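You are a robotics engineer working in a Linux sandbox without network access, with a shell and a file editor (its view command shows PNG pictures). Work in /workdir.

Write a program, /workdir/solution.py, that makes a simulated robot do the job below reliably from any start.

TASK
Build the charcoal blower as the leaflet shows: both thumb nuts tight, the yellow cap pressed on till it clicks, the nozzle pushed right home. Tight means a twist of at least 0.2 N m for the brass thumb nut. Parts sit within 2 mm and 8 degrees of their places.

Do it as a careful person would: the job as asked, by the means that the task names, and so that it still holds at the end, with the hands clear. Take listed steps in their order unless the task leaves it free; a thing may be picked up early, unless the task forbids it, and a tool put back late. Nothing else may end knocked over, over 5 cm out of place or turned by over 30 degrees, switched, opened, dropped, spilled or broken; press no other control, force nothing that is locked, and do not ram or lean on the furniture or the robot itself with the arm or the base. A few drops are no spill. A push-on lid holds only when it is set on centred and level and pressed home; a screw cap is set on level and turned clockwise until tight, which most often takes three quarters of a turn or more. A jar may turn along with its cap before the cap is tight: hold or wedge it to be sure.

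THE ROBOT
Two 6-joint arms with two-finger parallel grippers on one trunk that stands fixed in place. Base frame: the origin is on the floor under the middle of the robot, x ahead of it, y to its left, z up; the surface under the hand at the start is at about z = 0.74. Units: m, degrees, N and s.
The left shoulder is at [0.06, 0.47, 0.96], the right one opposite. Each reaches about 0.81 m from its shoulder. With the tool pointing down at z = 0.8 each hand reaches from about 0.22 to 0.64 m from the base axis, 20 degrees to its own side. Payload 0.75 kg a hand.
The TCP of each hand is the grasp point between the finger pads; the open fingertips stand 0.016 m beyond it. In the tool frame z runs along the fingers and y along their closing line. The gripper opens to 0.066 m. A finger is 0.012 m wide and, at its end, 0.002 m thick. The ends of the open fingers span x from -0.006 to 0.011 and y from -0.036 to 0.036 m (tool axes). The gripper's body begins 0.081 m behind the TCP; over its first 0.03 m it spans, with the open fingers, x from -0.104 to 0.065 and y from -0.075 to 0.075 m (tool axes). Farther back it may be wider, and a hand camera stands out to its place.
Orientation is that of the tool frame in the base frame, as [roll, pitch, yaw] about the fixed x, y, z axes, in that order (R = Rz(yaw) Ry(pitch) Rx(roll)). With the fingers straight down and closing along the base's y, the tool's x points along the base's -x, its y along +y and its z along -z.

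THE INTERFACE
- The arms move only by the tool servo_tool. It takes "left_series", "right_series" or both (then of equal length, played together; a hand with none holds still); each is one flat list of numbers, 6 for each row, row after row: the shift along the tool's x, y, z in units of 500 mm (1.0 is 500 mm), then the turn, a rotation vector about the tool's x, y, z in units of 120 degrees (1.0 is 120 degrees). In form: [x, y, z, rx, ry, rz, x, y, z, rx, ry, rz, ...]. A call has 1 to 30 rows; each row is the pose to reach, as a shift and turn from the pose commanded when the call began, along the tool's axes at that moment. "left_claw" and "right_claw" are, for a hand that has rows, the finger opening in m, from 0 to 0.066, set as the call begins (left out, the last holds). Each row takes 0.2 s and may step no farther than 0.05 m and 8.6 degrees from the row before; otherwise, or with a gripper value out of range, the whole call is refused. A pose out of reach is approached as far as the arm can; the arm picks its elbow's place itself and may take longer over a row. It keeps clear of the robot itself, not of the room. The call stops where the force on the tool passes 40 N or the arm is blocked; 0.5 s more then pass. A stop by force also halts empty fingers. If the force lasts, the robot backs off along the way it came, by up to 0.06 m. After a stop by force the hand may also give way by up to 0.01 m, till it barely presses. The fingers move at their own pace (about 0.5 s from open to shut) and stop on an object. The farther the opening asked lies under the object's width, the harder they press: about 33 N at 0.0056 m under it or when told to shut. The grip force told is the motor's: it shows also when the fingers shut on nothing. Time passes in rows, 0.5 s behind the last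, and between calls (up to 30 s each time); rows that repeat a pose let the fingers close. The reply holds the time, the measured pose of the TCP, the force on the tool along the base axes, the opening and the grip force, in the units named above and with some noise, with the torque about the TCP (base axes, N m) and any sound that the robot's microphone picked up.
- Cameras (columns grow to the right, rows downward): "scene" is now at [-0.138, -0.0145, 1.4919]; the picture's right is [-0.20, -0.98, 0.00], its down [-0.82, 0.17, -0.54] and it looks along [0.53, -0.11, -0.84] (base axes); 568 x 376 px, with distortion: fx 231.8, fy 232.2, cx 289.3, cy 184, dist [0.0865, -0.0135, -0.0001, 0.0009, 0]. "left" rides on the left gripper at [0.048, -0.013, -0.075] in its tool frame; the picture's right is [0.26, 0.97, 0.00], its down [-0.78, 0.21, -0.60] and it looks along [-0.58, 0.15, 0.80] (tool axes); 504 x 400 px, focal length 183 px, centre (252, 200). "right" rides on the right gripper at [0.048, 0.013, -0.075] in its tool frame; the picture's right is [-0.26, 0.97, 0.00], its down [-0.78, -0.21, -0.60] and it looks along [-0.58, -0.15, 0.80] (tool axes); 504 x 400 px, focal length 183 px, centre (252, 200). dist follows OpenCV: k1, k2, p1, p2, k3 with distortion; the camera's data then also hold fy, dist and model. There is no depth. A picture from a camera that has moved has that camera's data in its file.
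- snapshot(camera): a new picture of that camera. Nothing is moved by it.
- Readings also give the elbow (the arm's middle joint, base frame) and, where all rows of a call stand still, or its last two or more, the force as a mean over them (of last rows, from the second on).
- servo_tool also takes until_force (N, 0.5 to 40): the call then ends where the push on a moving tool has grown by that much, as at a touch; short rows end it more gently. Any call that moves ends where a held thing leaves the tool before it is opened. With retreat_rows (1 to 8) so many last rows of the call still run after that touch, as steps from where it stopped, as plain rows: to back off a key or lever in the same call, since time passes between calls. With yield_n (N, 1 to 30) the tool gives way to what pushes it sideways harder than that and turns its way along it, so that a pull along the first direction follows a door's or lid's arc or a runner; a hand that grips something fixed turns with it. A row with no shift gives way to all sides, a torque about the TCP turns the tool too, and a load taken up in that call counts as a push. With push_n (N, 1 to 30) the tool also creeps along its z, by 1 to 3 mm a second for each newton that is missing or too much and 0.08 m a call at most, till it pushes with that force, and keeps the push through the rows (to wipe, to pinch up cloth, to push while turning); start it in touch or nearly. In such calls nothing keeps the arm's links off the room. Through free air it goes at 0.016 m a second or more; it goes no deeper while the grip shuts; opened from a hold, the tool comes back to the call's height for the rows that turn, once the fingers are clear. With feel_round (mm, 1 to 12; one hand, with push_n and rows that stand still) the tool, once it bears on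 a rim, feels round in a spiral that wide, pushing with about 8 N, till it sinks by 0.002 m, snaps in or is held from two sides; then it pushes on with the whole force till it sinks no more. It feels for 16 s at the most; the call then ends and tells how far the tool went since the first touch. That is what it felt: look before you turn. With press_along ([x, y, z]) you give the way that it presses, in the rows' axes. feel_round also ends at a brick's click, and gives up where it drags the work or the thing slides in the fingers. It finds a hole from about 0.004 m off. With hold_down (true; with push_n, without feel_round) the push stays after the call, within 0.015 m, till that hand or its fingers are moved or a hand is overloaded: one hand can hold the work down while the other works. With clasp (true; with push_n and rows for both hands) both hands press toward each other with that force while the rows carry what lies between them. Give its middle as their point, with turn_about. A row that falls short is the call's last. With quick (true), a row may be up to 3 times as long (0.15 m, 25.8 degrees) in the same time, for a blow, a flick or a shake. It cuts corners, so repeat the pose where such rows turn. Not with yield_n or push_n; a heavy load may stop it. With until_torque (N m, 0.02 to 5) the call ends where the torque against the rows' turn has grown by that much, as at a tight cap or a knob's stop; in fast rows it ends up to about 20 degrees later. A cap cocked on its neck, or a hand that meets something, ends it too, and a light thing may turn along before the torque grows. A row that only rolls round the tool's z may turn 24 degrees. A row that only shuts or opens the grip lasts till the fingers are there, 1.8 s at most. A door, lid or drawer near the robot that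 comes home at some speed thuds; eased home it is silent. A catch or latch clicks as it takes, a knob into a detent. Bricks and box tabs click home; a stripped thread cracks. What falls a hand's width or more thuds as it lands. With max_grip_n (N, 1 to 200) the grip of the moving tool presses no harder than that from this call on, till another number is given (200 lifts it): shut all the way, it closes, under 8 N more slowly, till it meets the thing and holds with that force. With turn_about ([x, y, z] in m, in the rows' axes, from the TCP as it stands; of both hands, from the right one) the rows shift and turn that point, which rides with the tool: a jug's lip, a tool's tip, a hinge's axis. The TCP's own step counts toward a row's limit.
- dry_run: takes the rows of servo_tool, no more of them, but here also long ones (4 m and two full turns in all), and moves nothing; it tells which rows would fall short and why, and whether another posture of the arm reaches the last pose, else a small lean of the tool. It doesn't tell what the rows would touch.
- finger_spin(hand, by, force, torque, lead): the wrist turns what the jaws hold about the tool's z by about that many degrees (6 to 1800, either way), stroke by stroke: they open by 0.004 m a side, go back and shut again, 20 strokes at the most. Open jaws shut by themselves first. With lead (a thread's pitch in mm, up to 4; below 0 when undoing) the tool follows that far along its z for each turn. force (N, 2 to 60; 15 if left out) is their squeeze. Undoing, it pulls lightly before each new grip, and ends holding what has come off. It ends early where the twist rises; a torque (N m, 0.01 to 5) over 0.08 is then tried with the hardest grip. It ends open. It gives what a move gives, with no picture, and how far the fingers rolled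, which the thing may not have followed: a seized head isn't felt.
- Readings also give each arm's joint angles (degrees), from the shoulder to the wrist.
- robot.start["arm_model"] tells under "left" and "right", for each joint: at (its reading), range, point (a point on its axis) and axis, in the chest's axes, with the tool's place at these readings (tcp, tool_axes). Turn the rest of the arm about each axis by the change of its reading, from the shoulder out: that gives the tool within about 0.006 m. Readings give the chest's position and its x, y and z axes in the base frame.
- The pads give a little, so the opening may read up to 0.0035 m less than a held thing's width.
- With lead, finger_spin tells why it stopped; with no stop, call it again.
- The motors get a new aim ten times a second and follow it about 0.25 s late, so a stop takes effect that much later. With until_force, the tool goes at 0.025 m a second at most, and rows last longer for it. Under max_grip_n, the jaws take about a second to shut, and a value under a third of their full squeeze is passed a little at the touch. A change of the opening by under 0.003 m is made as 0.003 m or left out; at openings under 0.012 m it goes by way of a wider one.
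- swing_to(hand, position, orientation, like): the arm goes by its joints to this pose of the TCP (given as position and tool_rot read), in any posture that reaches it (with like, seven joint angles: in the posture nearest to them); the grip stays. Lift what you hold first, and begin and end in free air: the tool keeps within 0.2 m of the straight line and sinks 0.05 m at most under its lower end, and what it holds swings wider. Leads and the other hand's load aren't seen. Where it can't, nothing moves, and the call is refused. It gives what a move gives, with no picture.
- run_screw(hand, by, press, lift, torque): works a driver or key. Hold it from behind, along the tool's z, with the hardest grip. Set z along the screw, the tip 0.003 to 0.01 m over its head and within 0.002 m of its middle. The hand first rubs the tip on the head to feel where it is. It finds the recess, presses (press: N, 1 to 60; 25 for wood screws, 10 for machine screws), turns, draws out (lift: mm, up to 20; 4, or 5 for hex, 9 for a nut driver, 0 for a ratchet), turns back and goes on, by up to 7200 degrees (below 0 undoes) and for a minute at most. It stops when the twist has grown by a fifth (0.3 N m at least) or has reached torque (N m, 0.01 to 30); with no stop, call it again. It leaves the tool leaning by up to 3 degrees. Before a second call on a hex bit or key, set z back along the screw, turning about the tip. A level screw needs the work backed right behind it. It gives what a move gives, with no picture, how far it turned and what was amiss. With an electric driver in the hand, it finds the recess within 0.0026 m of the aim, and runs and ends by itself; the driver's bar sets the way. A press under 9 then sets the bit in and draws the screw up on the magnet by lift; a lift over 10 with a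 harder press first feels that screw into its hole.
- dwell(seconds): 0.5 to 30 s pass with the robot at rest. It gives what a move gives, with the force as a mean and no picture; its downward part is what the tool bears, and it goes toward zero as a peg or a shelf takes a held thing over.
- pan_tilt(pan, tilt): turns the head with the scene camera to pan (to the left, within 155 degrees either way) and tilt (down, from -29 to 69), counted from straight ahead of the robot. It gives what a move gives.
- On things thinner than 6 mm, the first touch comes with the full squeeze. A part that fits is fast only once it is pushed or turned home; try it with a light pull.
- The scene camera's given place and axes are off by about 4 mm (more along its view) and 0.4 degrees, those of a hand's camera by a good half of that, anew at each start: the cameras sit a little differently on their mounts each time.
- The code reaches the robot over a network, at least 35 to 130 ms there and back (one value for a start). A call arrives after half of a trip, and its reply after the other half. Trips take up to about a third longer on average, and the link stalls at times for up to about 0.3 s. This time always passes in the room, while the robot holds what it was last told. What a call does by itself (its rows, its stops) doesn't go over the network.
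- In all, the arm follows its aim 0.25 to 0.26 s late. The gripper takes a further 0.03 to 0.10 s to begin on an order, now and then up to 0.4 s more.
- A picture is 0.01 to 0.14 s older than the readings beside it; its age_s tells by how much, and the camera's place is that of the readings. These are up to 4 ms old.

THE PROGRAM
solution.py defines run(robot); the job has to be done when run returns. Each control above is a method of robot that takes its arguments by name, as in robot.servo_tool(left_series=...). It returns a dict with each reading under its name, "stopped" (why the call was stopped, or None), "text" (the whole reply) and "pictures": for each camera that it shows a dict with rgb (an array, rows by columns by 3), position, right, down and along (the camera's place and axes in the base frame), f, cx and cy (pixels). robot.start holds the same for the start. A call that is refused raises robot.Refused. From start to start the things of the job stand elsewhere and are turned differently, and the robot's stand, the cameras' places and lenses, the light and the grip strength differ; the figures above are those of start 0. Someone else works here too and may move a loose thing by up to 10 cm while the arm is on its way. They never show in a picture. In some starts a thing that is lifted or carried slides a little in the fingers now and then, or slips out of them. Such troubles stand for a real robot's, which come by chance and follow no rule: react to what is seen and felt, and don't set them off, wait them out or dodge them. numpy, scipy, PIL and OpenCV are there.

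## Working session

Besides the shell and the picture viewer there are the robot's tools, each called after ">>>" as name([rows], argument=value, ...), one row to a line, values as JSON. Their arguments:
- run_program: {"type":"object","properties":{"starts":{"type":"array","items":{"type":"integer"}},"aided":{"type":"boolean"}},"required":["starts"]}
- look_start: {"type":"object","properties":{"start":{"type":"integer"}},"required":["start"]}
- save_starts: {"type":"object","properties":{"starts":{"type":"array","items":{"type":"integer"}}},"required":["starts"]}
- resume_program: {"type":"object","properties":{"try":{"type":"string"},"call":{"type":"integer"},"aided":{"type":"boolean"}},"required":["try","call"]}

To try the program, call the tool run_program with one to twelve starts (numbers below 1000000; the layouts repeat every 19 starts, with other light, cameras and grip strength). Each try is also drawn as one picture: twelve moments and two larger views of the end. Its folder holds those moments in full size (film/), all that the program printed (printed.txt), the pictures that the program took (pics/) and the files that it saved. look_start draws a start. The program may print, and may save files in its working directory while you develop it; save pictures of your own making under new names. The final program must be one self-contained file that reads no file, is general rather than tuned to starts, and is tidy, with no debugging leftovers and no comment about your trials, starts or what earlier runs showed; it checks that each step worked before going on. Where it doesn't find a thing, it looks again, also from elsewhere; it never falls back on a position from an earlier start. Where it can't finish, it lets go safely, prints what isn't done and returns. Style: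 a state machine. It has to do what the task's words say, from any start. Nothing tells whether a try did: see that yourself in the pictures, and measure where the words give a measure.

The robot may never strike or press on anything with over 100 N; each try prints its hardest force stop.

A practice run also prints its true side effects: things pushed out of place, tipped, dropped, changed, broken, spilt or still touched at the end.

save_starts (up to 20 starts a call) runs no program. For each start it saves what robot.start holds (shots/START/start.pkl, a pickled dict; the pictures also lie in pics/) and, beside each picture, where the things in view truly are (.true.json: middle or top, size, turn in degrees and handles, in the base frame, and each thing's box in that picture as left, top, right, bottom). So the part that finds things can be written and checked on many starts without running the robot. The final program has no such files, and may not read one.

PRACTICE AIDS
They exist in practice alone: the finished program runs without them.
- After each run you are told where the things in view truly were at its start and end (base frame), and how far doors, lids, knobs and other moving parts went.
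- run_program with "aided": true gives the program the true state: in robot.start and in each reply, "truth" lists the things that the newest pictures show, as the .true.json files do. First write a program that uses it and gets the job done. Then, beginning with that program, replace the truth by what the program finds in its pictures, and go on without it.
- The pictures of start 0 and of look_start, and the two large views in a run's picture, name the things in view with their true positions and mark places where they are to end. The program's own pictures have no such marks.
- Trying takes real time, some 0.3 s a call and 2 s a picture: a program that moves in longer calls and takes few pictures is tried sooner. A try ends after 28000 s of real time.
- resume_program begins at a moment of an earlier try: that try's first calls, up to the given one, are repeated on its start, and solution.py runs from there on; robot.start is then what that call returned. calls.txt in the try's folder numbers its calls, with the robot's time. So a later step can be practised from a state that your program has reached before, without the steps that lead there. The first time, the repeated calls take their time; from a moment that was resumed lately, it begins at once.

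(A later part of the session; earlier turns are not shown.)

```bash
cd /workdir; cat src/00_head.py src/10_shape.py src/20_parts.py src/25_belief.py
```

```text
import contextlib
import functools
import itertools
import math
from typing import NamedTuple

import cv2
import numpy as np
from scipy.spatial import ConvexHull
from scipy.spatial.transform import Rotation

MM = 1e-3
UP = np.array([0.0, 0.0, 1.0])


class Setback(Exception):
    """Something didn't go as meant; the job frees its hand, takes stock and tries again."""


# ---------------------------------------------------------------- poses (4 x 4)

def pose(position=(0, 0, 0), rotation=None):
    result = np.eye(4)
    result[:3, 3] = position
    if rotation is not None:
        result[:3, :3] = rotation
    return result


def turn(axis, degrees):
    """Rotation matrix about 'x', 'y' or 'z'."""
    c, s = math.cos(math.radians(degrees)), math.sin(math.radians(degrees))
    i, j = {"x": (1, 2), "y": (2, 0), "z": (0, 1)}[axis]
    result = np.eye(3)
    result[i, i], result[i, j], result[j, i], result[j, j] = c, -s, s, c
    return result


def level(x, y, z, yaw=0.0):
    return pose((x, y, z), turn("z", yaw))


def inverse(t):
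    return pose(-t[:3, :3].T @ t[:3, 3], t[:3, :3].T)


def apply(t, points):
    return np.asarray(points, float) @ t[:3, :3].T + t[:3, 3]


def shifted(t, offset):
    return pose(t[:3, 3] + offset, t[:3, :3])


def rotvec(rotation):
    return Rotation.from_matrix(rotation).as_rotvec()


def rotation_of(vector):
    return Rotation.from_rotvec(vector).as_matrix()


def twist_between(a, b):
    """Shift and rotation vector that lead from a to b, in a's axes."""
    step = inverse(a) @ b
    return np.concatenate([step[:3, 3], rotvec(step[:3, :3])])


def moved_by(t, twist):
    return t @ pose(twist[:3], rotation_of(twist[3:]))


def yaw_of(t):
    return math.degrees(math.atan2(-t[0, 1], t[1, 1]))


def tilt_of(t):
    return math.degrees(math.acos(min(1.0, t[2, 2])))


def heading(vector):
    return math.degrees(math.atan2(vector[1], vector[0]))


def wrap(degrees, period=360.0):
    return (degrees + period / 2) % period - period / 2


def polar(radius, degrees):
    return radius * math.cos(math.radians(degrees)), radius * math.sin(math.radians(degrees))


def norm(vector):
    return float(np.linalg.norm(vector))


def first(entry):
    return entry[0]


def spread(shift_mm, turn_degrees):
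    """Standard deviations of a pose; each argument is one number or three."""
    return np.concatenate([np.ones(3) * shift_mm * MM, np.radians(np.ones(3) * turn_degrees)])


# ---------------------------------------------------------------- shapes

class Shape:
    """A part's edges and the solids that can hide edges. Built in mm, kept in m."""

    STEP = 1.5

    def __init__(self):
        self.points = np.zeros((0, 3))
        self.strokes = np.zeros((0, 3))
        self.posts = []
        self.tubes = []
        self.hulls = []
        self.corners = np.zeros((0, 3))

    def _add(self, points, strokes):
        self.points = np.vstack([self.points, points * MM])
        self.strokes = np.vstack([self.strokes, strokes * MM])
        return self

    def line(self, a, b):
        a, b = np.array(a, float), np.array(b, float)
        count = max(1, round(norm(b - a) / self.STEP))
        share = (np.arange(count)[:, None] + 0.5) / count
        return self._add(a + share * (b - a), np.tile((b - a) / count, (count, 1)))

    def path(self, corners, closed=False):
        for a, b in zip(corners, corners[1:] + corners[:1] if closed else corners[1:]):
            self.line(a, b)
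        return self

    def ring(self, x, y, z, radius):
        count = max(16, round(2 * math.pi * radius / self.STEP))
        angle = np.arange(count) * 2 * math.pi / count
        cos, sin, zero = np.cos(angle), np.sin(angle), np.zeros(count)
        return self._add(np.c_[x + radius * cos, y + radius * sin, z + zero],
                         np.c_[-sin, cos, zero] * 2 * math.pi * radius / count)

    def tube(self, x, y, radius, foot, top, bore=0.0, edges="top foot side bore"):
        """An upright cylinder; edges names those of its edges that show."""
        self.tubes.append(np.array([x, y, radius, foot, top, bore]) * MM)
        rim = [np.add((x, y), polar(radius, a)) for a in range(0, 360, 30)]
        self.corners = np.vstack([self.corners, np.array([(*p, z) for p in rim for z in (foot, top)]) * MM])
        if "top" in edges:
            self.ring(x, y, top, radius)
        if "foot" in edges:
            self.ring(x, y, foot, radius)
        if "side" in edges:
            self.posts.append(np.array([x, y, radius, foot, top]) * MM)
        if "bore" in edges and bore:
            self.ring(x, y, top, bore)
        return self

    def hull(self, corners):
        """A convex solid without edges of its own."""
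        corners = np.array(corners, float) * MM
        self.hulls.append(np.unique(ConvexHull(corners).equations.round(7), axis=0))
        self.corners = np.vstack([self.corners, corners])
        return self

    def loft(self, first, second):
        """A convex solid between two polygons, with all its edges."""
        self.path(first, closed=True).path(second, closed=True)
        for a, b in zip(first, second):
            self.line(a, b)
        return self.hull(first + second)

    def box(self, xs, ys, zs):
        plan = [(xs[0], ys[0]), (xs[1], ys[0]), (xs[1], ys[1]), (xs[0], ys[1])]
        return self.loft([(*p, zs[0]) for p in plan], [(*p, zs[1]) for p in plan])

    def gear(self, teeth, root, tip, foot, top, root_width, tip_width, bore=0.0, phase=0.0, foot_shows=False):
        """A spur gear with a tooth at the angle phase."""
        outline = []
        for k in range(teeth):
            axes = turn("z", phase + 360 * k / teeth)
            for radius, side in ((root, -root_width), (tip, -tip_width), (tip, tip_width), (root, root_width)):
                outline.append(tuple(axes @ (radius, side / 2, top)))
        self.path(outline, closed=True)
        if foot_shows:
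            self.path([(x, y, foot) for x, y, _ in outline], closed=True)
        return self.tube(0, 0, (root + tip) / 2, foot, top, bore, edges="bore")

    def edges(self, eye):
        """All edge points and their strokes, with the outlines that cylinders show to the eye."""
        points, strokes = [self.points], [self.strokes]
        for x, y, radius, foot, top in self.posts:
            distance = math.hypot(eye[0] - x, eye[1] - y)
            count = max(1, round((top - foot) / MM / self.STEP))
            heights = foot + (np.arange(count) + 0.5) * (top - foot) / count
            swing = math.acos(min(1.0, radius / max(distance, 1e-9)))
            for side in (-swing, swing):
                angle = math.atan2(eye[1] - y, eye[0] - x) + side
                foot_point = x + radius * math.cos(angle), y + radius * math.sin(angle)
                points.append(np.c_[np.tile(foot_point, (count, 1)), heights])
                strokes.append(np.tile((0, 0, (top - foot) / count * (swing > 0)), (count, 1)))
        return np.vstack(points), np.vstack(strokes)

    def surface(self):
        """Points on the shape, some millimetres apart: its edges, and walls let down from its cylinders."""
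        walls = [(*(np.add((x, y), polar(radius, a))), z) for x, y, radius, foot, top, _ in self.tubes
                 for a in np.linspace(0, 360, 6 + round(radius / MM), endpoint=False)
                 for z in np.linspace(foot, top, 2 + round((top - foot) / MM / 8))]
        return np.vstack([self.points[::2], np.reshape(walls, (-1, 3))])

    def distance(self, points):
        """At least how far the points keep from the shape's convex solids."""
        return min((points @ planes[:, :3].T + planes[:, 3]).max(1).min(initial=1.0) for planes in self.hulls)

    def hides(self, points, eye, swell=-0.15 * MM):
        """Which of the points a solid, grown by swell, hides from the eye."""
        ray = eye - points
        hidden = np.zeros(len(points), bool)
        flat = np.maximum((ray[:, :2] ** 2).sum(1), 1e-12)
        rise = np.where(np.abs(ray[:, 2]) < 1e-9, 1e-9, ray[:, 2])
        for x, y, radius, foot, top, bore in self.tubes:
            offset = points[:, :2] - (x, y)
            middle = -(offset * ray[:, :2]).sum(1) / flat
            miss = (offset ** 2).sum(1) / flat - middle ** 2
            half = np.sqrt(np.maximum((radius + swell) ** 2 / flat - miss, 0))
            low, high = (foot - swell - points[:, 2]) / rise, (top + swell - points[:, 2]) / rise
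            enter = np.maximum(np.maximum(np.minimum(low, high), middle - half), 0)
            leave = np.minimum(np.minimum(np.maximum(low, high), middle + half), 1)
            hit = enter < leave
            if bore:
                half = np.sqrt(np.maximum((bore - swell) ** 2 / flat - miss, 0))
                hit &= (enter < middle - half) | (leave > middle + half)
            hidden |= hit
        for planes in self.hulls:
            height = points @ planes[:, :3].T + planes[:, 3] - swell
            rate = ray @ planes[:, :3].T
            rate = np.where(np.abs(rate) < 1e-12, 1e-12, rate)
            crossing = -height / rate
            enter = np.where(rate < 0, crossing, 0).max(1).clip(0)
            leave = np.where(rate > 0, crossing, 1).min(1).clip(None, 1)
            hidden |= enter < leave
        return hidden


# ---------------------------------------------------------------- the kit
# Each part's frame has its origin in the middle of its underside, z up. The case's x points
# from its pin to its foot, and its outlet lies along -y.

STUDS = (polar(72, 145.1), polar(72, -59.15))
SHORT_AXLE, TALL_AXLE = polar(34.15, 89.9), polar(35.5, 23.35)


def add_pin(shape, x, y, radius, foot, top):
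    shape.tube(x, y, radius, foot, top - 1, edges="side").ring(x, y, top, radius - 0.9)


def case_shape():
    shape = Shape().tube(0, 0, 60, 0, 39.6, bore=55).tube(0, 0, 55, 0, 4.8, edges="top")
    add_pin(shape, 0, 0, 3.5, 4.8, 59.5)
    for x, y in STUDS:
        shape.tube(x, y, 12.95, 0, 39.8).tube(x, y, 2.9, 39.8, 55.9, edges="top side")
    shape.box((78.6, 85.9), (-51.5, 51.5), (0, 38.5))
    neck = [(55.5, -22), (78.6, -22), (78.6, 22), (55.5, 22)]
    outlet = [(-57, -20), (-57, -84.8), (-23.3, -84.8), (-23.3, -52)]
    shape.path([(*p, 32.2) for p in neck]).hull([(*p, z) for p in neck for z in (0, 32.2)])
    shape.path([(*p, 0) for p in outlet]).path([(*p, 39) for p in outlet])
    for p in outlet[1:3]:
        shape.line((*p, 0), (*p, 39))
    shape.hull([(*p, z) for p in outlet for z in (0, 39)])
    return shape.box((-55.1, -25), (-110.1, -84.8), (4.5, 34.5))


def plate_shape():
    shape = Shape().tube(0, 0, 60, 0, 3, bore=17, edges="top bore")
    for x, y in STUDS:
        shape.tube(x, y, 12.8, 0, 3.4, bore=3.3, edges="top bore")
    for (x, y), collar, top in ((SHORT_AXLE, 6, 27.7), (TALL_AXLE, 18.1, 49.6)):
        shape.tube(x, y, 7, 3, collar, edges="top side")
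        add_pin(shape, x, y, 3.95, collar, top)
    return shape


def fan_shape():
    shape = Shape().tube(0, 0, 50, 0, 3).tube(0, 0, 8.1, 3, 30, edges="side")
    for k in range(10):
        plan = [turn("z", 36 * k)[:2, :2] @ p for p in ((10.5, -0.93), (49.7, -0.93), (49.7, 0.93), (10.5, 0.93))]
        shape.loft([(*p, 3) for p in plan], [(*p, 22.3) for p in plan])
    return shape.gear(10, 7.6, 11.8, 30, 42.4, 3.4, 1.55, bore=3.6)


def cream_shape():
    shape = Shape().gear(24, 21.7, 25.85, 0, 8.8, 3.47, 1.49, phase=7.5, foot_shows=True)
    return shape.gear(10, 7.6, 11.75, 8.8, 20.8, 3.4, 1.5, bore=4.03, phase=22.3)


def red_shape():
    shape = Shape().gear(28, 25.8, 30, 0, 8.7, 3.47, 1.37, phase=0.4, foot_shows=True)
    return shape.box((-8.1, 8.1), (-8.1, 8.1), (8.7, 20.8)).ring(0, 0, 20.8, 4.04)


def crank_shape():
    shape = Shape().tube(0, 0, 15.9, 0, 8.9, bore=8.3, edges="top foot side")
    shape.path([(-8.3, -8.3, 8.9), (8.3, -8.3, 8.9), (8.3, 8.3, 8.9), (-8.3, 8.3, 8.9)], closed=True)
    shape.box((12, 55.2), (-7.9, 7.9), (0, 4.75)).tube(55.2, 0, 7.9, 0, 4.75, edges="foot")
    return shape.tube(55.2, 0, 9, 8, 38, edges="side").tube(55.2, 0, 6.5, 38, 42.5, edges="top")


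def nozzle_shape():
    socket, waist, mouth = ([(x, -w, low), (x, w, low), (x, w, high), (x, -w, high)] for x, w, low, high in
                            ((0, 17.5, 0, 35.2), (51.8, 17.5, 0, 35.2), (88, 22.2, 11.7, 25.5)))
    return Shape().loft(socket, waist).loft(waist, mouth)


def nut_shape():
    return Shape().tube(0, 0, 12.7, 5.7, 15, bore=3.3).tube(0, 0, 6.5, 0, 5.7, edges="foot").ring(0, 0, 0, 3.4)


def cap_shape():
    return Shape().tube(0, 0, 11.1, 0, 12.8).tube(0, 0, 9, 12.8, 15, edges="").ring(0, 0, 0, 4.0)


def bush_shape():
    return Shape().tube(0, 0, 8, 0, 9.3, bore=3.73)


def add_finger(shape, side, gap):
    """One finger in tool axes; side is +1 or -1."""
    def mirrored(*points):
        return [(x, side * (y + gap / 2), z) for x, y, z in points]

    heel, toe, back = (-0.33, -0.18, 14.6), (8.96, -0.18, 14.6), (-24.74, 6.67, -52)
    brow, crest = (8.96, 3.4, 14.6), (16.08, 18.07, -20)
    shape.path(mirrored(back, heel, toe)).path(mirrored(brow, crest))
    shape.path(mirrored((8.23, 4.2, -28), (11.53, 5.95, -45)))
    shape.hull(mirrored(heel, toe, back, brow, crest, (20, 27, -41), (17, 5.5, -41), (-26, 7.5, -60), (-26, 30, -60)))
    knuckle = [(17, -41), (25, -49), (27.5, -55), (25, -62), (25, -90), (-20, -90), (-20, -60)]
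    return shape.hull(mirrored(*[(x, y, z) for x, z in knuckle for y in (6, 32)]))


def fingers_shape(gap):
    return add_finger(add_finger(Shape(), 1, gap / MM), -1, gap / MM)


@functools.lru_cache(maxsize=None)
def hand_shape(gap):
    return fingers_shape(gap).hull([(x, y, z) for x in (-104, 65) for y in (-75, 75) for z in (-81, -180)])


# Colours as log(red / green) and log(blue / green), counted from those of the table's wood.
TINTS = {"wood": (0, 0), "grey": (-0.13, 0.23), "blue": (-0.5, 0.65), "red": (0.62, 0.2),
         "yellow": (0.08, -0.58), "bronze": (0.27, -0.2)}


class Kind(NamedTuple):
    """A kind of part: its colours (the main one first), the turn after which it looks the same, the share of its
    outline that has to lie on a picture's edges, and the tilts at which it can come to lie after a fall."""
    name: str
    make_shape: object
    tints: tuple
    period: int
    bar: float = 0.65
    tipped: tuple = ()


NUT = Kind("nut", nut_shape, ("yellow", "bronze"), 0, tipped=(42, 90, 180))
KIT = (Kind("case", case_shape, ("blue",), 360, 0.6),
       Kind("plate", plate_shape, ("grey",), 360),
       Kind("fan", fan_shape, ("grey", "yellow"), 36),
       Kind("nozzle", nozzle_shape, ("grey",), 360),
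       Kind("crank", crank_shape, ("grey", "bronze", "red"), 360),
       Kind("red gear", red_shape, ("red",), 90, 0.5),
       Kind("cream gear", cream_shape, ("grey",), 180, 0.6),
       NUT, NUT,
       Kind("cap", cap_shape, ("yellow",), 0, tipped=(90, 180)),
       Kind("bush", bush_shape, ("bronze", "red"), 0, tipped=(90,)))

# ---------------------------------------------------------------- what is known of where things are

def carry_twist(t):
    """Matrix that expresses a twist of the frame t as one of the frame that t is given in."""
    rotation, result = t[:3, :3], np.zeros((6, 6))
    result[:3, :3] = result[3:, 3:] = rotation
    result[:3, 3:] = np.cross(t[:3, 3], rotation.T).T
    return result


class Node:
    """Something with an uncertain pose, given in its parent's frame (or the room's)."""

    def __init__(self, local=np.eye(4), parent=None):
        self.local, self.parent = local, parent

    @property
    def world(self):
        return self.local if self.parent is None else self.parent.world @ self.local

    def chain(self):
        return [self] + (self.parent.chain() if self.parent else [])

    def rates(self):
        return np.eye(6)

    def nudge(self, step):
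        self.local = moved_by(self.local, step)


class Belief:
    """A Kalman filter over the poses of all nodes."""

    def __init__(self):
        self.slots = {}
        self.cov = np.zeros((0, 0))

    def reset(self, node, sigma):
        """Forget how well the node's pose is known, and start again from these deviations."""
        if node not in self.slots:
            self.slots[node] = slice(len(self.cov), len(self.cov) + len(sigma))
            self.cov = np.pad(self.cov, (0, len(sigma)))
        self.loosen(node, sigma, keep=0.0)
        return node

    def loosen(self, node, sigma, keep=1.0, axes=None):
        """Add doubt to the node's pose, along its own axes or those of a frame given in them."""
        slot, root = self.slots[node], np.diag(sigma) if axes is None else carry_twist(axes) * sigma
        self.cov[slot] *= keep
        self.cov[:, slot] *= keep
        self.cov[slot, slot] += root @ root.T

    def jog(self, node, sigma, keep=1.0):
        """Add doubt to the node's pose along the room's axes."""
        self.loosen(node, sigma, keep, pose(rotation=node.world[:3, :3].T))

    def rates(self, node, base):
        """How the node's pose in the frame of base (or the room) twists with the state."""
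        rows, into = np.zeros((6, len(self.cov))), inverse(node.world)
        for sign, links in ((1, node.chain()), (-1, base.chain() if base else [])):
            for link in links:
                if link in self.slots:
                    rows[:, self.slots[link]] += sign * carry_twist(into @ link.world) @ link.rates()
        return rows

    def doubt(self, node, base):
        rows = self.rates(node, base)
        return rows @ self.cov @ rows.T

    def attach(self, node, parent):
        """Let the node move with another parent from now on."""
        change = np.eye(len(self.cov))
        change[self.slots[node]] = self.rates(node, parent)
        self.cov = change @ self.cov @ change.T
        node.local = node.world if parent is None else inverse(parent.world) @ node.world
        node.parent = parent

    def update(self, node, base, step, before, after):
        """Take in a fit that twisted the node's pose by step and shrank its covariance."""
        gain = self.cov @ self.rates(node, base).T @ np.linalg.inv(before)
        self.cov = self.cov - gain @ (before - after) @ gain.T
        self.cov = (self.cov + self.cov.T) / 2
        for link, slot in self.slots.items():
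            link.nudge(gain[slot] @ step)
```

```bash
cd /workdir; cat src/30_fit.py src/40_arm.py
```

```text
# ---------------------------------------------------------------- fitting shapes to pictures

class View:
    """A picture of a hand's camera. Poses and points here are in the camera's frame."""

    def __init__(self, picture):
        self.rgb = np.asarray(picture["rgb"])
        self.focal = float(picture["f"])
        self.centre = np.array([picture["cx"], picture["cy"]]) - 0.5
        self.size = np.array(self.rgb.shape[1::-1])
        self.tones = cv2.GaussianBlur(255 * (self.rgb.astype(np.float32) / 255) ** 0.8, (0, 0), 0.6)
        logs = np.log(cv2.GaussianBlur(self.rgb.astype(np.float32), (0, 0), 0.8) + 6)
        self.colours = np.dstack([logs[..., 0] - logs[..., 1], logs[..., 2] - logs[..., 1], logs[..., 1]])
        self.maps = {}

    def project(self, points):
        return self.centre + self.focal * points[..., :2] / np.maximum(points[..., 2:], 1e-3)

    def rays(self, pixels):
        flat = (np.asarray(pixels, float) - self.centre) / self.focal
        return np.concatenate([flat, np.ones(flat.shape[:-1] + (1,))], -1)

    def sample(self, pixels):
        pixels = pixels.astype(np.float32)
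        return cv2.remap(self.tones, pixels[..., 0], pixels[..., 1], cv2.INTER_CUBIC, borderMode=cv2.BORDER_REPLICATE)

    def edge_maps(self, blur):
        """For eight directions, how strong an edge across that direction each pixel has near it."""
        if not self.maps:
            dx, dy = (cv2.Sobel(self.tones, cv2.CV_32F, *order, scale=1 / 8) for order in ((1, 0), (0, 1)))
            across = [np.linalg.norm(cv2.addWeighted(dx, cos, dy, sin, 0), axis=2)
                      for cos, sin in (polar(1, 22.5 * k) for k in range(8))]
            clear = [np.maximum(across[k] - 1.5 * across[k - 4], 0) ** 2 for k in range(8)]
            self.maps[0] = [c / (c + 8.0 ** 2) for c in clear]
        if blur not in self.maps:
            self.maps[blur] = np.array([cv2.GaussianBlur(m, (0, 0), blur) for m in self.maps[0]])
        return self.maps[blur]


def unhidden(points, screens):
    """Which points lie behind none of the screens: (shape, pose, margin)."""
    free = np.ones(len(points), bool)
    for shape, place, margin in screens:
        into = inverse(place)
        free[free] = ~shape.hides(apply(into, points[free]), into[:3, 3], margin)
    return free


class Outline:
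    """The edge points that a shape at some pose shows in a view."""

    def __init__(self, view, shape, place, screens):
        self.view = view
        points, strokes = shape.edges(inverse(place)[:3, 3])
        ends = [view.project(apply(place, points + s * strokes)) for s in (-0.5, 0.5)]
        along, pixels = ends[1] - ends[0], (ends[0] + ends[1]) / 2
        length = np.linalg.norm(along, axis=1)
        keep = (pixels > 3).all(1) & (pixels < view.size - 4).all(1) & (length > 0.2)
        keep[keep] = unhidden(apply(place, points[keep]), [(shape, place, -0.15 * MM)] + screens)
        self.points, self.pixels, self.length = points[keep], pixels[keep], np.minimum(length[keep], 4.0)
        self.along = along[keep] / length[keep, None]
        self.normal = self.along[:, ::-1] * (1, -1)
        self.bins = np.round(np.degrees(np.arctan2(self.normal[:, 1], self.normal[:, 0])) / 22.5).astype(int) % 8
        self.place, self.extent = place, float(self.length.sum())

    def search(self, reach):
        """Find the picture's edge across each point, within reach pixels."""
        if not len(self.pixels):
            self.found, self.weight, self.offset, self.contrast = self.pixels, self.length, self.length, self.length
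            return self
        steps = np.arange(-math.ceil(reach + 1.5), math.ceil(reach + 1.5) + 0.1, 0.5)
        line = self.pixels[:, None] + steps[:, None] * self.normal[:, None]
        sides = [self.view.sample(line + s * self.along[:, None]) for s in (-1.0, 0.0, 1.0)]
        profile = sum(sides) / 3
        across = np.linalg.norm(profile[:, 2:] - profile[:, :-2], axis=2)
        lengthwise = np.linalg.norm(sides[2] - sides[0], axis=2)[:, 2:-2] / 2
        before, here, after = across[:, :-2], across[:, 1:-1], across[:, 2:]
        strength = np.maximum(here - 0.7 * lengthwise, 0)
        merit = np.sqrt(strength) * np.exp(-0.5 * (steps[2:-2] / (0.7 * reach)) ** 2)
        merit *= (here >= before) & (here > after) & (np.abs(steps[2:-2]) <= reach)
        pick = np.arange(len(merit)), merit.argmax(1)
        bend = np.minimum(before[pick] - 2 * here[pick] + after[pick], -1e-6)
        self.offset = steps[2:-2][pick[1]] + np.clip(0.25 * (before[pick] - after[pick]) / bend, -0.5, 0.5)
        self.contrast = strength[pick] * (merit[pick] > 0)
        self.found = self.pixels + self.offset[:, None] * self.normal
        self.weight = self.length / 3 * self.contrast ** 2 / (self.contrast ** 2 + 12.0 ** 2)
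        return self

    def misses(self, place):
        """How far the points lie from their edges at this pose, and how that changes with its twist."""
        seen = apply(place, self.points)
        slope = np.c_[self.normal, -(self.normal * seen[:, :2]).sum(1) / seen[:, 2]]
        slope = (slope * self.view.focal / seen[:, 2:]) @ place[:3, :3]
        return ((self.view.project(seen) - self.found) * self.normal).sum(1), np.c_[slope, np.cross(self.points, slope)]

    def support(self):
        """The share of the outline that lies on an edge of the picture."""
        agree = np.exp(-0.5 * (self.offset / 0.7) ** 2) * np.clip(self.contrast / 10, 0, 1)
        return float(agree @ self.length / (self.extent + 10))

    def best_shift(self, blur, reach):
        """The shift in the picture that lays the outline best on edges, with its score."""
        width, maps = 2 * reach + 1, self.view.edge_maps(blur)
        some = slice(None, None, 1 + len(self.pixels) // 300)
        bins, length = self.bins[some], self.length[some]
        spots = np.round(self.pixels[some]).astype(int)[:, :, None] + np.arange(-reach, reach + 1)
        columns, rows = spots[:, 0].clip(0, self.view.size[0] - 1), spots[:, 1].clip(0, self.view.size[1] - 1)
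        total = np.zeros((width, width))
        for k, strength in enumerate(maps):
            these = bins == k
            total += np.tensordot(length[these], strength[rows[these, :, None], columns[these, None, :]], 1)
        row, column = np.unravel_index(total.argmax(), total.shape)
        return total.max() / (length.sum() + 10), np.array([column, row], float) - reach

    def likely_poses(self, doubt):
        """Up to three distinct poses within the doubt that lay the outline well on edges, drawn ever more finely."""
        some = slice(None, None, 1 + len(self.pixels) // 200)
        points, bins, length = self.points[some], self.bins[some], self.length[some]
        root, dice = np.linalg.cholesky(doubt), np.random.default_rng(0)

        def pixels_at(draws):
            twists = draws @ root.T
            moved = points @ rotation_of(twists[:, 3:]).transpose(0, 2, 1) + twists[:, None, :3]
            return self.view.project(apply(self.place, moved))

        scatter = math.sqrt(((pixels_at(np.eye(6)) - self.pixels[some]) ** 2).mean((1, 2)).sum())
        if scatter < 1:
            return []
        draws, width = 1.3 * dice.standard_normal((int(np.clip(150 * scatter, 300, 2000)), 6)), 1.0
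        for stage in range(4):
            pixels = pixels_at(draws)
            spots = np.round(pixels).astype(int).clip(0, self.view.size - 1)
            maps = self.view.edge_maps(int(np.clip(round(scatter * width / 3), 1, 4)))
            scores = maps[bins, spots[..., 1], spots[..., 0]] @ length * np.exp(-0.006 * (draws ** 2).sum(1))
            order, width = np.argsort(-scores), width * 0.4
            if stage < 3:
                kept = draws[order[:30 >> stage]]
                draws = np.vstack([kept, np.repeat(kept, 15 << stage, 0)])
                draws[len(kept):] += width * dice.standard_normal((len(draws) - len(kept), 6))
        chosen = []
        for k in order[:150]:
            if len(chosen) < 3 and all(np.abs(pixels[k] - pixels[other]).mean() > 1.5 for other in chosen):
                chosen.append(k)
        return [moved_by(self.place, root @ draws[k]) for k in chosen]


class Match:
    """A shape's pose, fitted to a view's edges from a first guess, and drawn toward what was expected."""

    def __init__(self, view, shape, screens, guess, expected, doubt, reaches):
        self.place, self.prior, stiffness = guess, doubt, np.linalg.inv(doubt)
        for reach in reaches:
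            outline = Outline(view, shape, self.place, screens).search(reach)
            for width in (0.8, 0.5, 0.3):
                misses, rows = outline.misses(self.place)
                weight = outline.weight / (1 + (misses / (width * reach)) ** 2) ** 2 / (0.5 * reach) ** 2
                self.doubt = np.linalg.inv(stiffness + rows.T @ (rows * weight[:, None]))
                pull = stiffness @ twist_between(self.place, expected) - rows.T @ (misses * weight)
                self.place = moved_by(self.place, self.doubt @ pull)
        self.outline = Outline(view, shape, self.place, screens).search(1.5)
        self.support = self.outline.support()
        self.step = twist_between(expected, self.place)
        self.surprise = math.sqrt(self.step @ stiffness @ self.step)


def silhouette(view, shape, place, screens):
    """A mask of the pixels where the shape shows."""
    corners = view.project(apply(place, shape.corners))
    low, high = (np.clip(p, 0, view.size - 1).astype(int) for p in (corners.min(0), corners.max(0) + 1))
    pixels = np.mgrid[low[0]:high[0], low[1]:high[1]].reshape(2, -1).T
    rays, depth = view.rays(pixels), apply(place, shape.corners)[:, 2]
    keep = ~unhidden(rays * depth.max(), [(shape, place, 0.0)])
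    keep[keep] = unhidden(rays[keep] * depth.min(), screens)
    mask = np.zeros(view.rgb.shape[:2], np.uint8)
    mask[pixels[keep, 1], pixels[keep, 0]] = 1
    return mask

# ---------------------------------------------------------------- the arms

SHOULDERS = {"left": np.array([0.06, 0.47, 0.96]), "right": np.array([0.06, -0.47, 0.96])}
UPPER_ARM, FOREARM, HAND = np.array([0.06, 0.0, 0.3]), 0.3, 0.2
SAFE_STRETCH = 0.6035
WRIST_TO_TOOL = turn("y", 90)
JOINT_RANGE = np.array([(-170, 170), (-100, 70), (23, 170), (-150, 150), (8, 123), (-170, 170)])
JOINT_STIFFNESS = np.array([43, 265, 227, 10, 37, 10.4])
OPEN = 0.066
PAD, FINGERTIPS = np.array([4.0, 0.0, 12.0]) * MM, np.array([4.3, 0.0, 14.6]) * MM


def pose_at(side, q):
    """The tool's pose for waist, shoulder, elbow, forearm roll, wrist pitch and wrist roll."""
    upper = turn("z", q[0]) @ turn("y", q[1])
    fore = upper @ turn("y", q[2] - 90)
    rotation = fore @ turn("x", q[3]) @ turn("y", q[4]) @ turn("x", q[5]) @ WRIST_TO_TOOL
    return pose(SHOULDERS[side] + upper @ UPPER_ARM + FOREARM * fore[:, 0] + HAND * rotation[:, 2], rotation)


def joints_at(side, tool, longest=norm(UPPER_ARM) + FOREARM):
    """The joint angles for a pose; one that is too far gives the arm stretched to its longest."""
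    wrist = tool[:3, 3] - HAND * tool[:3, 2] - SHOULDERS[side]
    upper, span = norm(UPPER_ARM), min(norm(wrist), longest)
    crook = math.degrees(math.atan2(UPPER_ARM[0], UPPER_ARM[2]))
    bend, lift = (math.degrees(math.acos(np.clip(c, -1, 1))) for c in (
        (span ** 2 - upper ** 2 - FOREARM ** 2) / (2 * upper * FOREARM),
        (span ** 2 + upper ** 2 - FOREARM ** 2) / (2 * upper * span)))
    waist, elbow = heading(wrist), bend + crook
    shoulder = math.degrees(math.atan2(norm(wrist[:2]), wrist[2])) - lift - crook
    own = (turn("z", waist) @ turn("y", shoulder + elbow - 90)).T @ tool[:3, :3]
    roll, pitch = heading((-own[2, 2], own[1, 2])), math.degrees(math.acos(np.clip(own[0, 2], -1, 1)))
    closing = (turn("x", roll) @ turn("y", pitch)).T @ own[:, 1]
    return np.array([waist, shoulder, elbow, roll, pitch, heading(closing[1:])])


def joint_rates(side, q):
    """The tool's twist for one degree of each joint, as columns."""
    here = pose_at(side, q)
    return np.array([twist_between(here, pose_at(side, q + 0.01 * step)) for step in np.eye(6)]).T * 100


def pointing_down(bearing, lean=0.0, spin=0.0):
    """Tool axes with the fingers down, leaning out along the bearing, and spun about themselves."""
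    return turn("z", bearing) @ turn("y", 180 - lean) @ turn("z", spin)


class Linkage(Node):
    """The tool's pose by the motors' readings, with the joints' zeros and the shoulder's place unknown."""

    SIGMA = np.array([1.2, 0.7, 0.7, 3.5, 2.5, 3.5, 5 * MM, 5 * MM, 3 * MM])

    def __init__(self, side):
        super().__init__()
        self.side, self.errors, self.q = side, np.zeros(9), np.zeros(6)

    def nudge(self, step):
        self.errors = self.errors + step
        self.local = self.pose_at(self.q)

    def rates(self):
        return np.c_[joint_rates(self.side, self.q + self.errors[:6]), np.r_[self.local[:3, :3].T, np.zeros((3, 3))]]

    def pose_at(self, q):
        return shifted(pose_at(self.side, q + self.errors[:6]), self.errors[6:])

    def joints_at(self, tool):
        return joints_at(self.side, shifted(tool, -self.errors[6:]), SAFE_STRETCH) - self.errors[:6]


def within_reach(q, margin=0.0):
    return bool(((q > JOINT_RANGE[:, 0] + margin) & (q < JOINT_RANGE[:, 1] - margin)).all())


def sweep(side, first, last, share):
    """The pose part of the way from first to last, on an arc round the shoulder."""
    ends = []
    for tool in (first, last):
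        offset = tool[:3, 3] - SHOULDERS[side]
        axes = pointing_down(heading(offset)).T @ tool[:3, :3]
        axis = np.cross(UP, axes[:, 2])
        lean = axis / max(norm(axis), 1e-12) * math.asin(min(1.0, norm(axis)))
        ends.append(np.r_[heading(offset), norm(offset[:2]), offset[2], yaw_of(rotation_of(-lean) @ axes), lean])
    bearing, radius, height, spin, *lean = ends[0] + share * (ends[1] - ends[0])
    return pose(SHOULDERS[side] + (*polar(radius, bearing), height),
                pointing_down(bearing) @ rotation_of(lean) @ turn("z", spin))


class Arm:
    """One arm. It learns how far each joint trails its command, and where the tool truly is."""

    UNMODELLED = spread(1.2, 0.3)
    ROW_UNITS = np.repeat([0.5, math.radians(120)], 3)
    USUAL_SAG = np.array([0.0, 1.1, 0.35, 0.0, 0.15, 0.0])

    def __init__(self, rig, side, belief):
        self.rig, self.side, self.belief = rig, side, belief
        self.shoulder, self.held = SHOULDERS[side], None
        self.sag, self.slack = self.USUAL_SAG, np.array([0.27, 0.6, 0.3, 0.08, 0.05, 0.15])
        self.linkage = belief.reset(Linkage(side), Linkage.SIGMA)
        self.tool = belief.reset(Node(parent=self.linkage), self.UNMODELLED)
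        self.take(rig.robot.start)
        self.command = pose_at(side, self.q)
        picture = rig.robot.start["pictures"][side]
        axes = Rotation.from_matrix(np.array([picture[k] for k in ("right", "down", "along")]).T).as_matrix()
        mount = inverse(self.command) @ pose(picture["position"], axes)
        self.camera = belief.reset(Node(mount, self.tool), spread(2.2, 0.2))

    @property
    def q(self):
        return self.linkage.q

    @property
    def pose(self):
        return self.tool.world

    def take(self, reply):
        """Note a reply's readings. What was seen of the tool's true pose fades as the arm moves."""
        self.gap, self.force = reply[self.side + "_finger_gap"], np.array(reply[self.side + "_ft_force"])
        self.twist = reply[self.side + "_moment"][2]
        axes = Rotation.from_euler("xyz", reply[self.side + "_tool_rot"], degrees=True).as_matrix()
        q = joints_at(self.side, pose(reply[self.side + "_position"], axes))
        keep = math.exp(-norm(q - self.q) / 80)
        self.linkage.q, self.linkage.local = q, self.linkage.pose_at(q)
        self.tool.local = moved_by(np.eye(4), keep * twist_between(np.eye(4), self.tool.local))
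        self.belief.loosen(self.tool, self.UNMODELLED * math.sqrt(1 - keep ** 2), keep)

    def joints_for(self, target):
        return self.linkage.joints_at(target @ inverse(self.tool.local))

    def aim(self, q, way=0.0):
        """The command that brings the joints to q when they come this way (signs)."""
        return pose_at(self.side, q - self.sag + self.slack * way)

    def learn(self, way):
        surprise = np.clip(joints_at(self.side, self.command) - self.q - (self.slack * way - self.sag), -1, 1)
        self.sag = np.clip(self.sag - 0.55 * surprise * np.abs(way), self.USUAL_SAG - 1.3, self.USUAL_SAG + 1.3)
        self.slack = np.clip(self.slack + 0.15 * surprise * way, 0.02, 1.0)

    def swing(self, command):
        angles = Rotation.from_matrix(command[:3, :3]).as_euler("xyz", degrees=True)
        self.rig.call("swing_to", hand=self.side, position=command[:3, 3].tolist(), orientation=angles.tolist())
        self.command = command

    def anchor(self):
        """Rows count from the last command. Give it outright, for the place where the arm is."""
        self.command = self.aim(self.q)
        with contextlib.suppress(Setback):
            self.swing(self.command)

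    def play(self, commands, claw=None, **options):
        """Play these commands, one for each row; tells whether they ended at a torque that was asked for."""
        self.rig.moved = self
        if claw is not None:
            options[self.side + "_claw"] = float(np.clip(claw, 0, OPEN))
        for first in range(0, len(commands), 30):
            batch = commands[first:first + 30]
            rows = np.array([twist_between(self.command, command) for command in batch]) / self.ROW_UNITS
            reply = self.rig.call("servo_tool", **{self.side + "_series": rows.ravel().tolist()}, **options)
            self.command = pose_at(self.side, self.q) if reply["stopped"] else batch[-1]
            if self.held and self.gap < self.held.least:
                raise Setback(f"the {self.held.part.name} has slipped in the fingers")
            if reply["stopped"] and "until_torque" in options:
                return True
            if reply["stopped"]:
                raise Setback(f"the {self.side} arm was {reply['stopped']}")
            if "out of reach" in reply["text"]:
                self.anchor()
                if norm(twist_between(self.command, commands[-1])[:3]) > 0.02:
                    raise Setback(f"the {self.side} arm can't get there")
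        return False

    def go(self, *targets, pace=0.04, **options):
        """Move through the targets, by at most pace in a row."""
        here, q, way, commands = self.pose, self.q, np.zeros(6), [self.command]
        for target in targets:
            step = twist_between(here, target)
            count = math.ceil(max(norm(step[:3]) / pace, norm(step[3:]) / (3 * pace), 1))
            for k in range(1, count + 1):
                following = self.joints_for(sweep(self.side, here, target, k / count))
                way, q = np.clip(way + (following - q) / 0.25, -1, 1), following
                commands += short_steps(commands[-1], self.aim(q, way))
            here = target
        self.play(commands[1:] + commands[-1:], **options)
        self.learn(way)

    def settle(self, target, point=np.zeros(3), within=0.5 * MM, tries=10):
        """Bring a point of the tool to its place at the target, last by the joints that stick least."""
        readiness = np.array([0.3, 0.25, 0.12, 1.0, 1.0, 1.0])
        into = carry_twist(pose(-point)) / spread(np.array([0.2, 0.2, 0.5]), np.array([0.6, 0.6, 0.3]))[:, None]
        for _ in range(tries):
            miss = into @ twist_between(self.pose, target)
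            if norm(miss[:3]) * 0.2 * MM < within and norm(miss[3:]) < 2:
                return True
            rates = into @ joint_rates(self.side, self.q)
            ease = readiness * max(1.0, 0.2 * norm(miss[:3]), 0.6 * norm(miss[3:])) ** 2
            step = np.linalg.solve(rates.T @ rates + np.diag(ease ** -2 / 4), rates.T @ miss)
            way = np.clip(step / 0.06, -1, 1)
            command = self.aim(self.q + step * min(1.0, 3 / norm(step)), way)
            self.play(short_steps(self.command, command) + [command])
            self.learn(way)
        return False

    def lean_on(self, target, most=0.03):
        """Add to the command what the loaded joints still lack of the target."""
        step = self.joints_for(target) - self.q
        step *= min(1.0, most / norm((joint_rates(self.side, self.q) @ step)[:3]))
        command = pose_at(self.side, joints_at(self.side, self.command) + step)
        self.play(short_steps(self.command, command, 0.008) + [command])

    def push(self, target, point, force):
        """Aim for the target, and as far beyond it as the soft joints need to give this force at a point."""
        speeds = (carry_twist(pose(-point)) @ joint_rates(self.side, self.q))[:3]
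        twists = (self.pose[:3, :3].T @ force) @ speeds * math.degrees(1)
        give = np.degrees(twists / JOINT_STIFFNESS)
        command = self.aim(self.joints_for(target) + give, np.clip(give / self.slack, -1, 1))
        self.play(short_steps(self.command, command, 0.012) + [command] * 2)

    @contextlib.contextmanager
    def in_touch(self):
        """Keep what a load does to the joints apart from their own sag, and end with the arm relaxed."""
        free = self.sag, self.slack
        try:
            yield
        finally:
            self.sag, self.slack = free
            self.play(short_steps(self.command, self.aim(self.q), 0.015))

    def roll(self, degrees, pace=22.0, **options):
        """Turn the wrist alone, clockwise as seen from behind the hand."""
        count = math.ceil(max(abs(degrees) / pace, 1))
        return self.play([self.command @ level(0, 0, 0, degrees * k / count) for k in range(1, count + 1)], **options)

    def grip(self, opening):
        self.play([self.command] * 3, claw=opening)


def short_steps(first, last, pace=0.048):
    """Poses up to last, in steps that a row may take."""
    step = twist_between(first, last)
    count = math.ceil(max(norm(step[:3]) / pace, norm(step[3:]) / 0.145, 1))
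    return [moved_by(first, step * k / count) for k in range(1, count + 1)]


class Rig:
    """The robot's controls, with both arms kept up to date."""

    def __init__(self, robot, belief):
        self.robot, self.heard = robot, ""
        self.arms = [Arm(self, side, belief) for side in SHOULDERS]
        self.moved = self.arms[0]

    def call(self, control, **arguments):
        try:
            reply = getattr(self.robot, control)(**arguments)
        except self.robot.Refused as refusal:
            raise Setback(f"{control} was refused: {refusal}") from None
        self.heard += str(reply.get("heard", ""))
        for arm in self.arms:
            if arm.side + "_position" in reply:
                arm.take(reply)
        return reply

    def other(self, arm):
        return self.arms[1 - self.arms.index(arm)]
```

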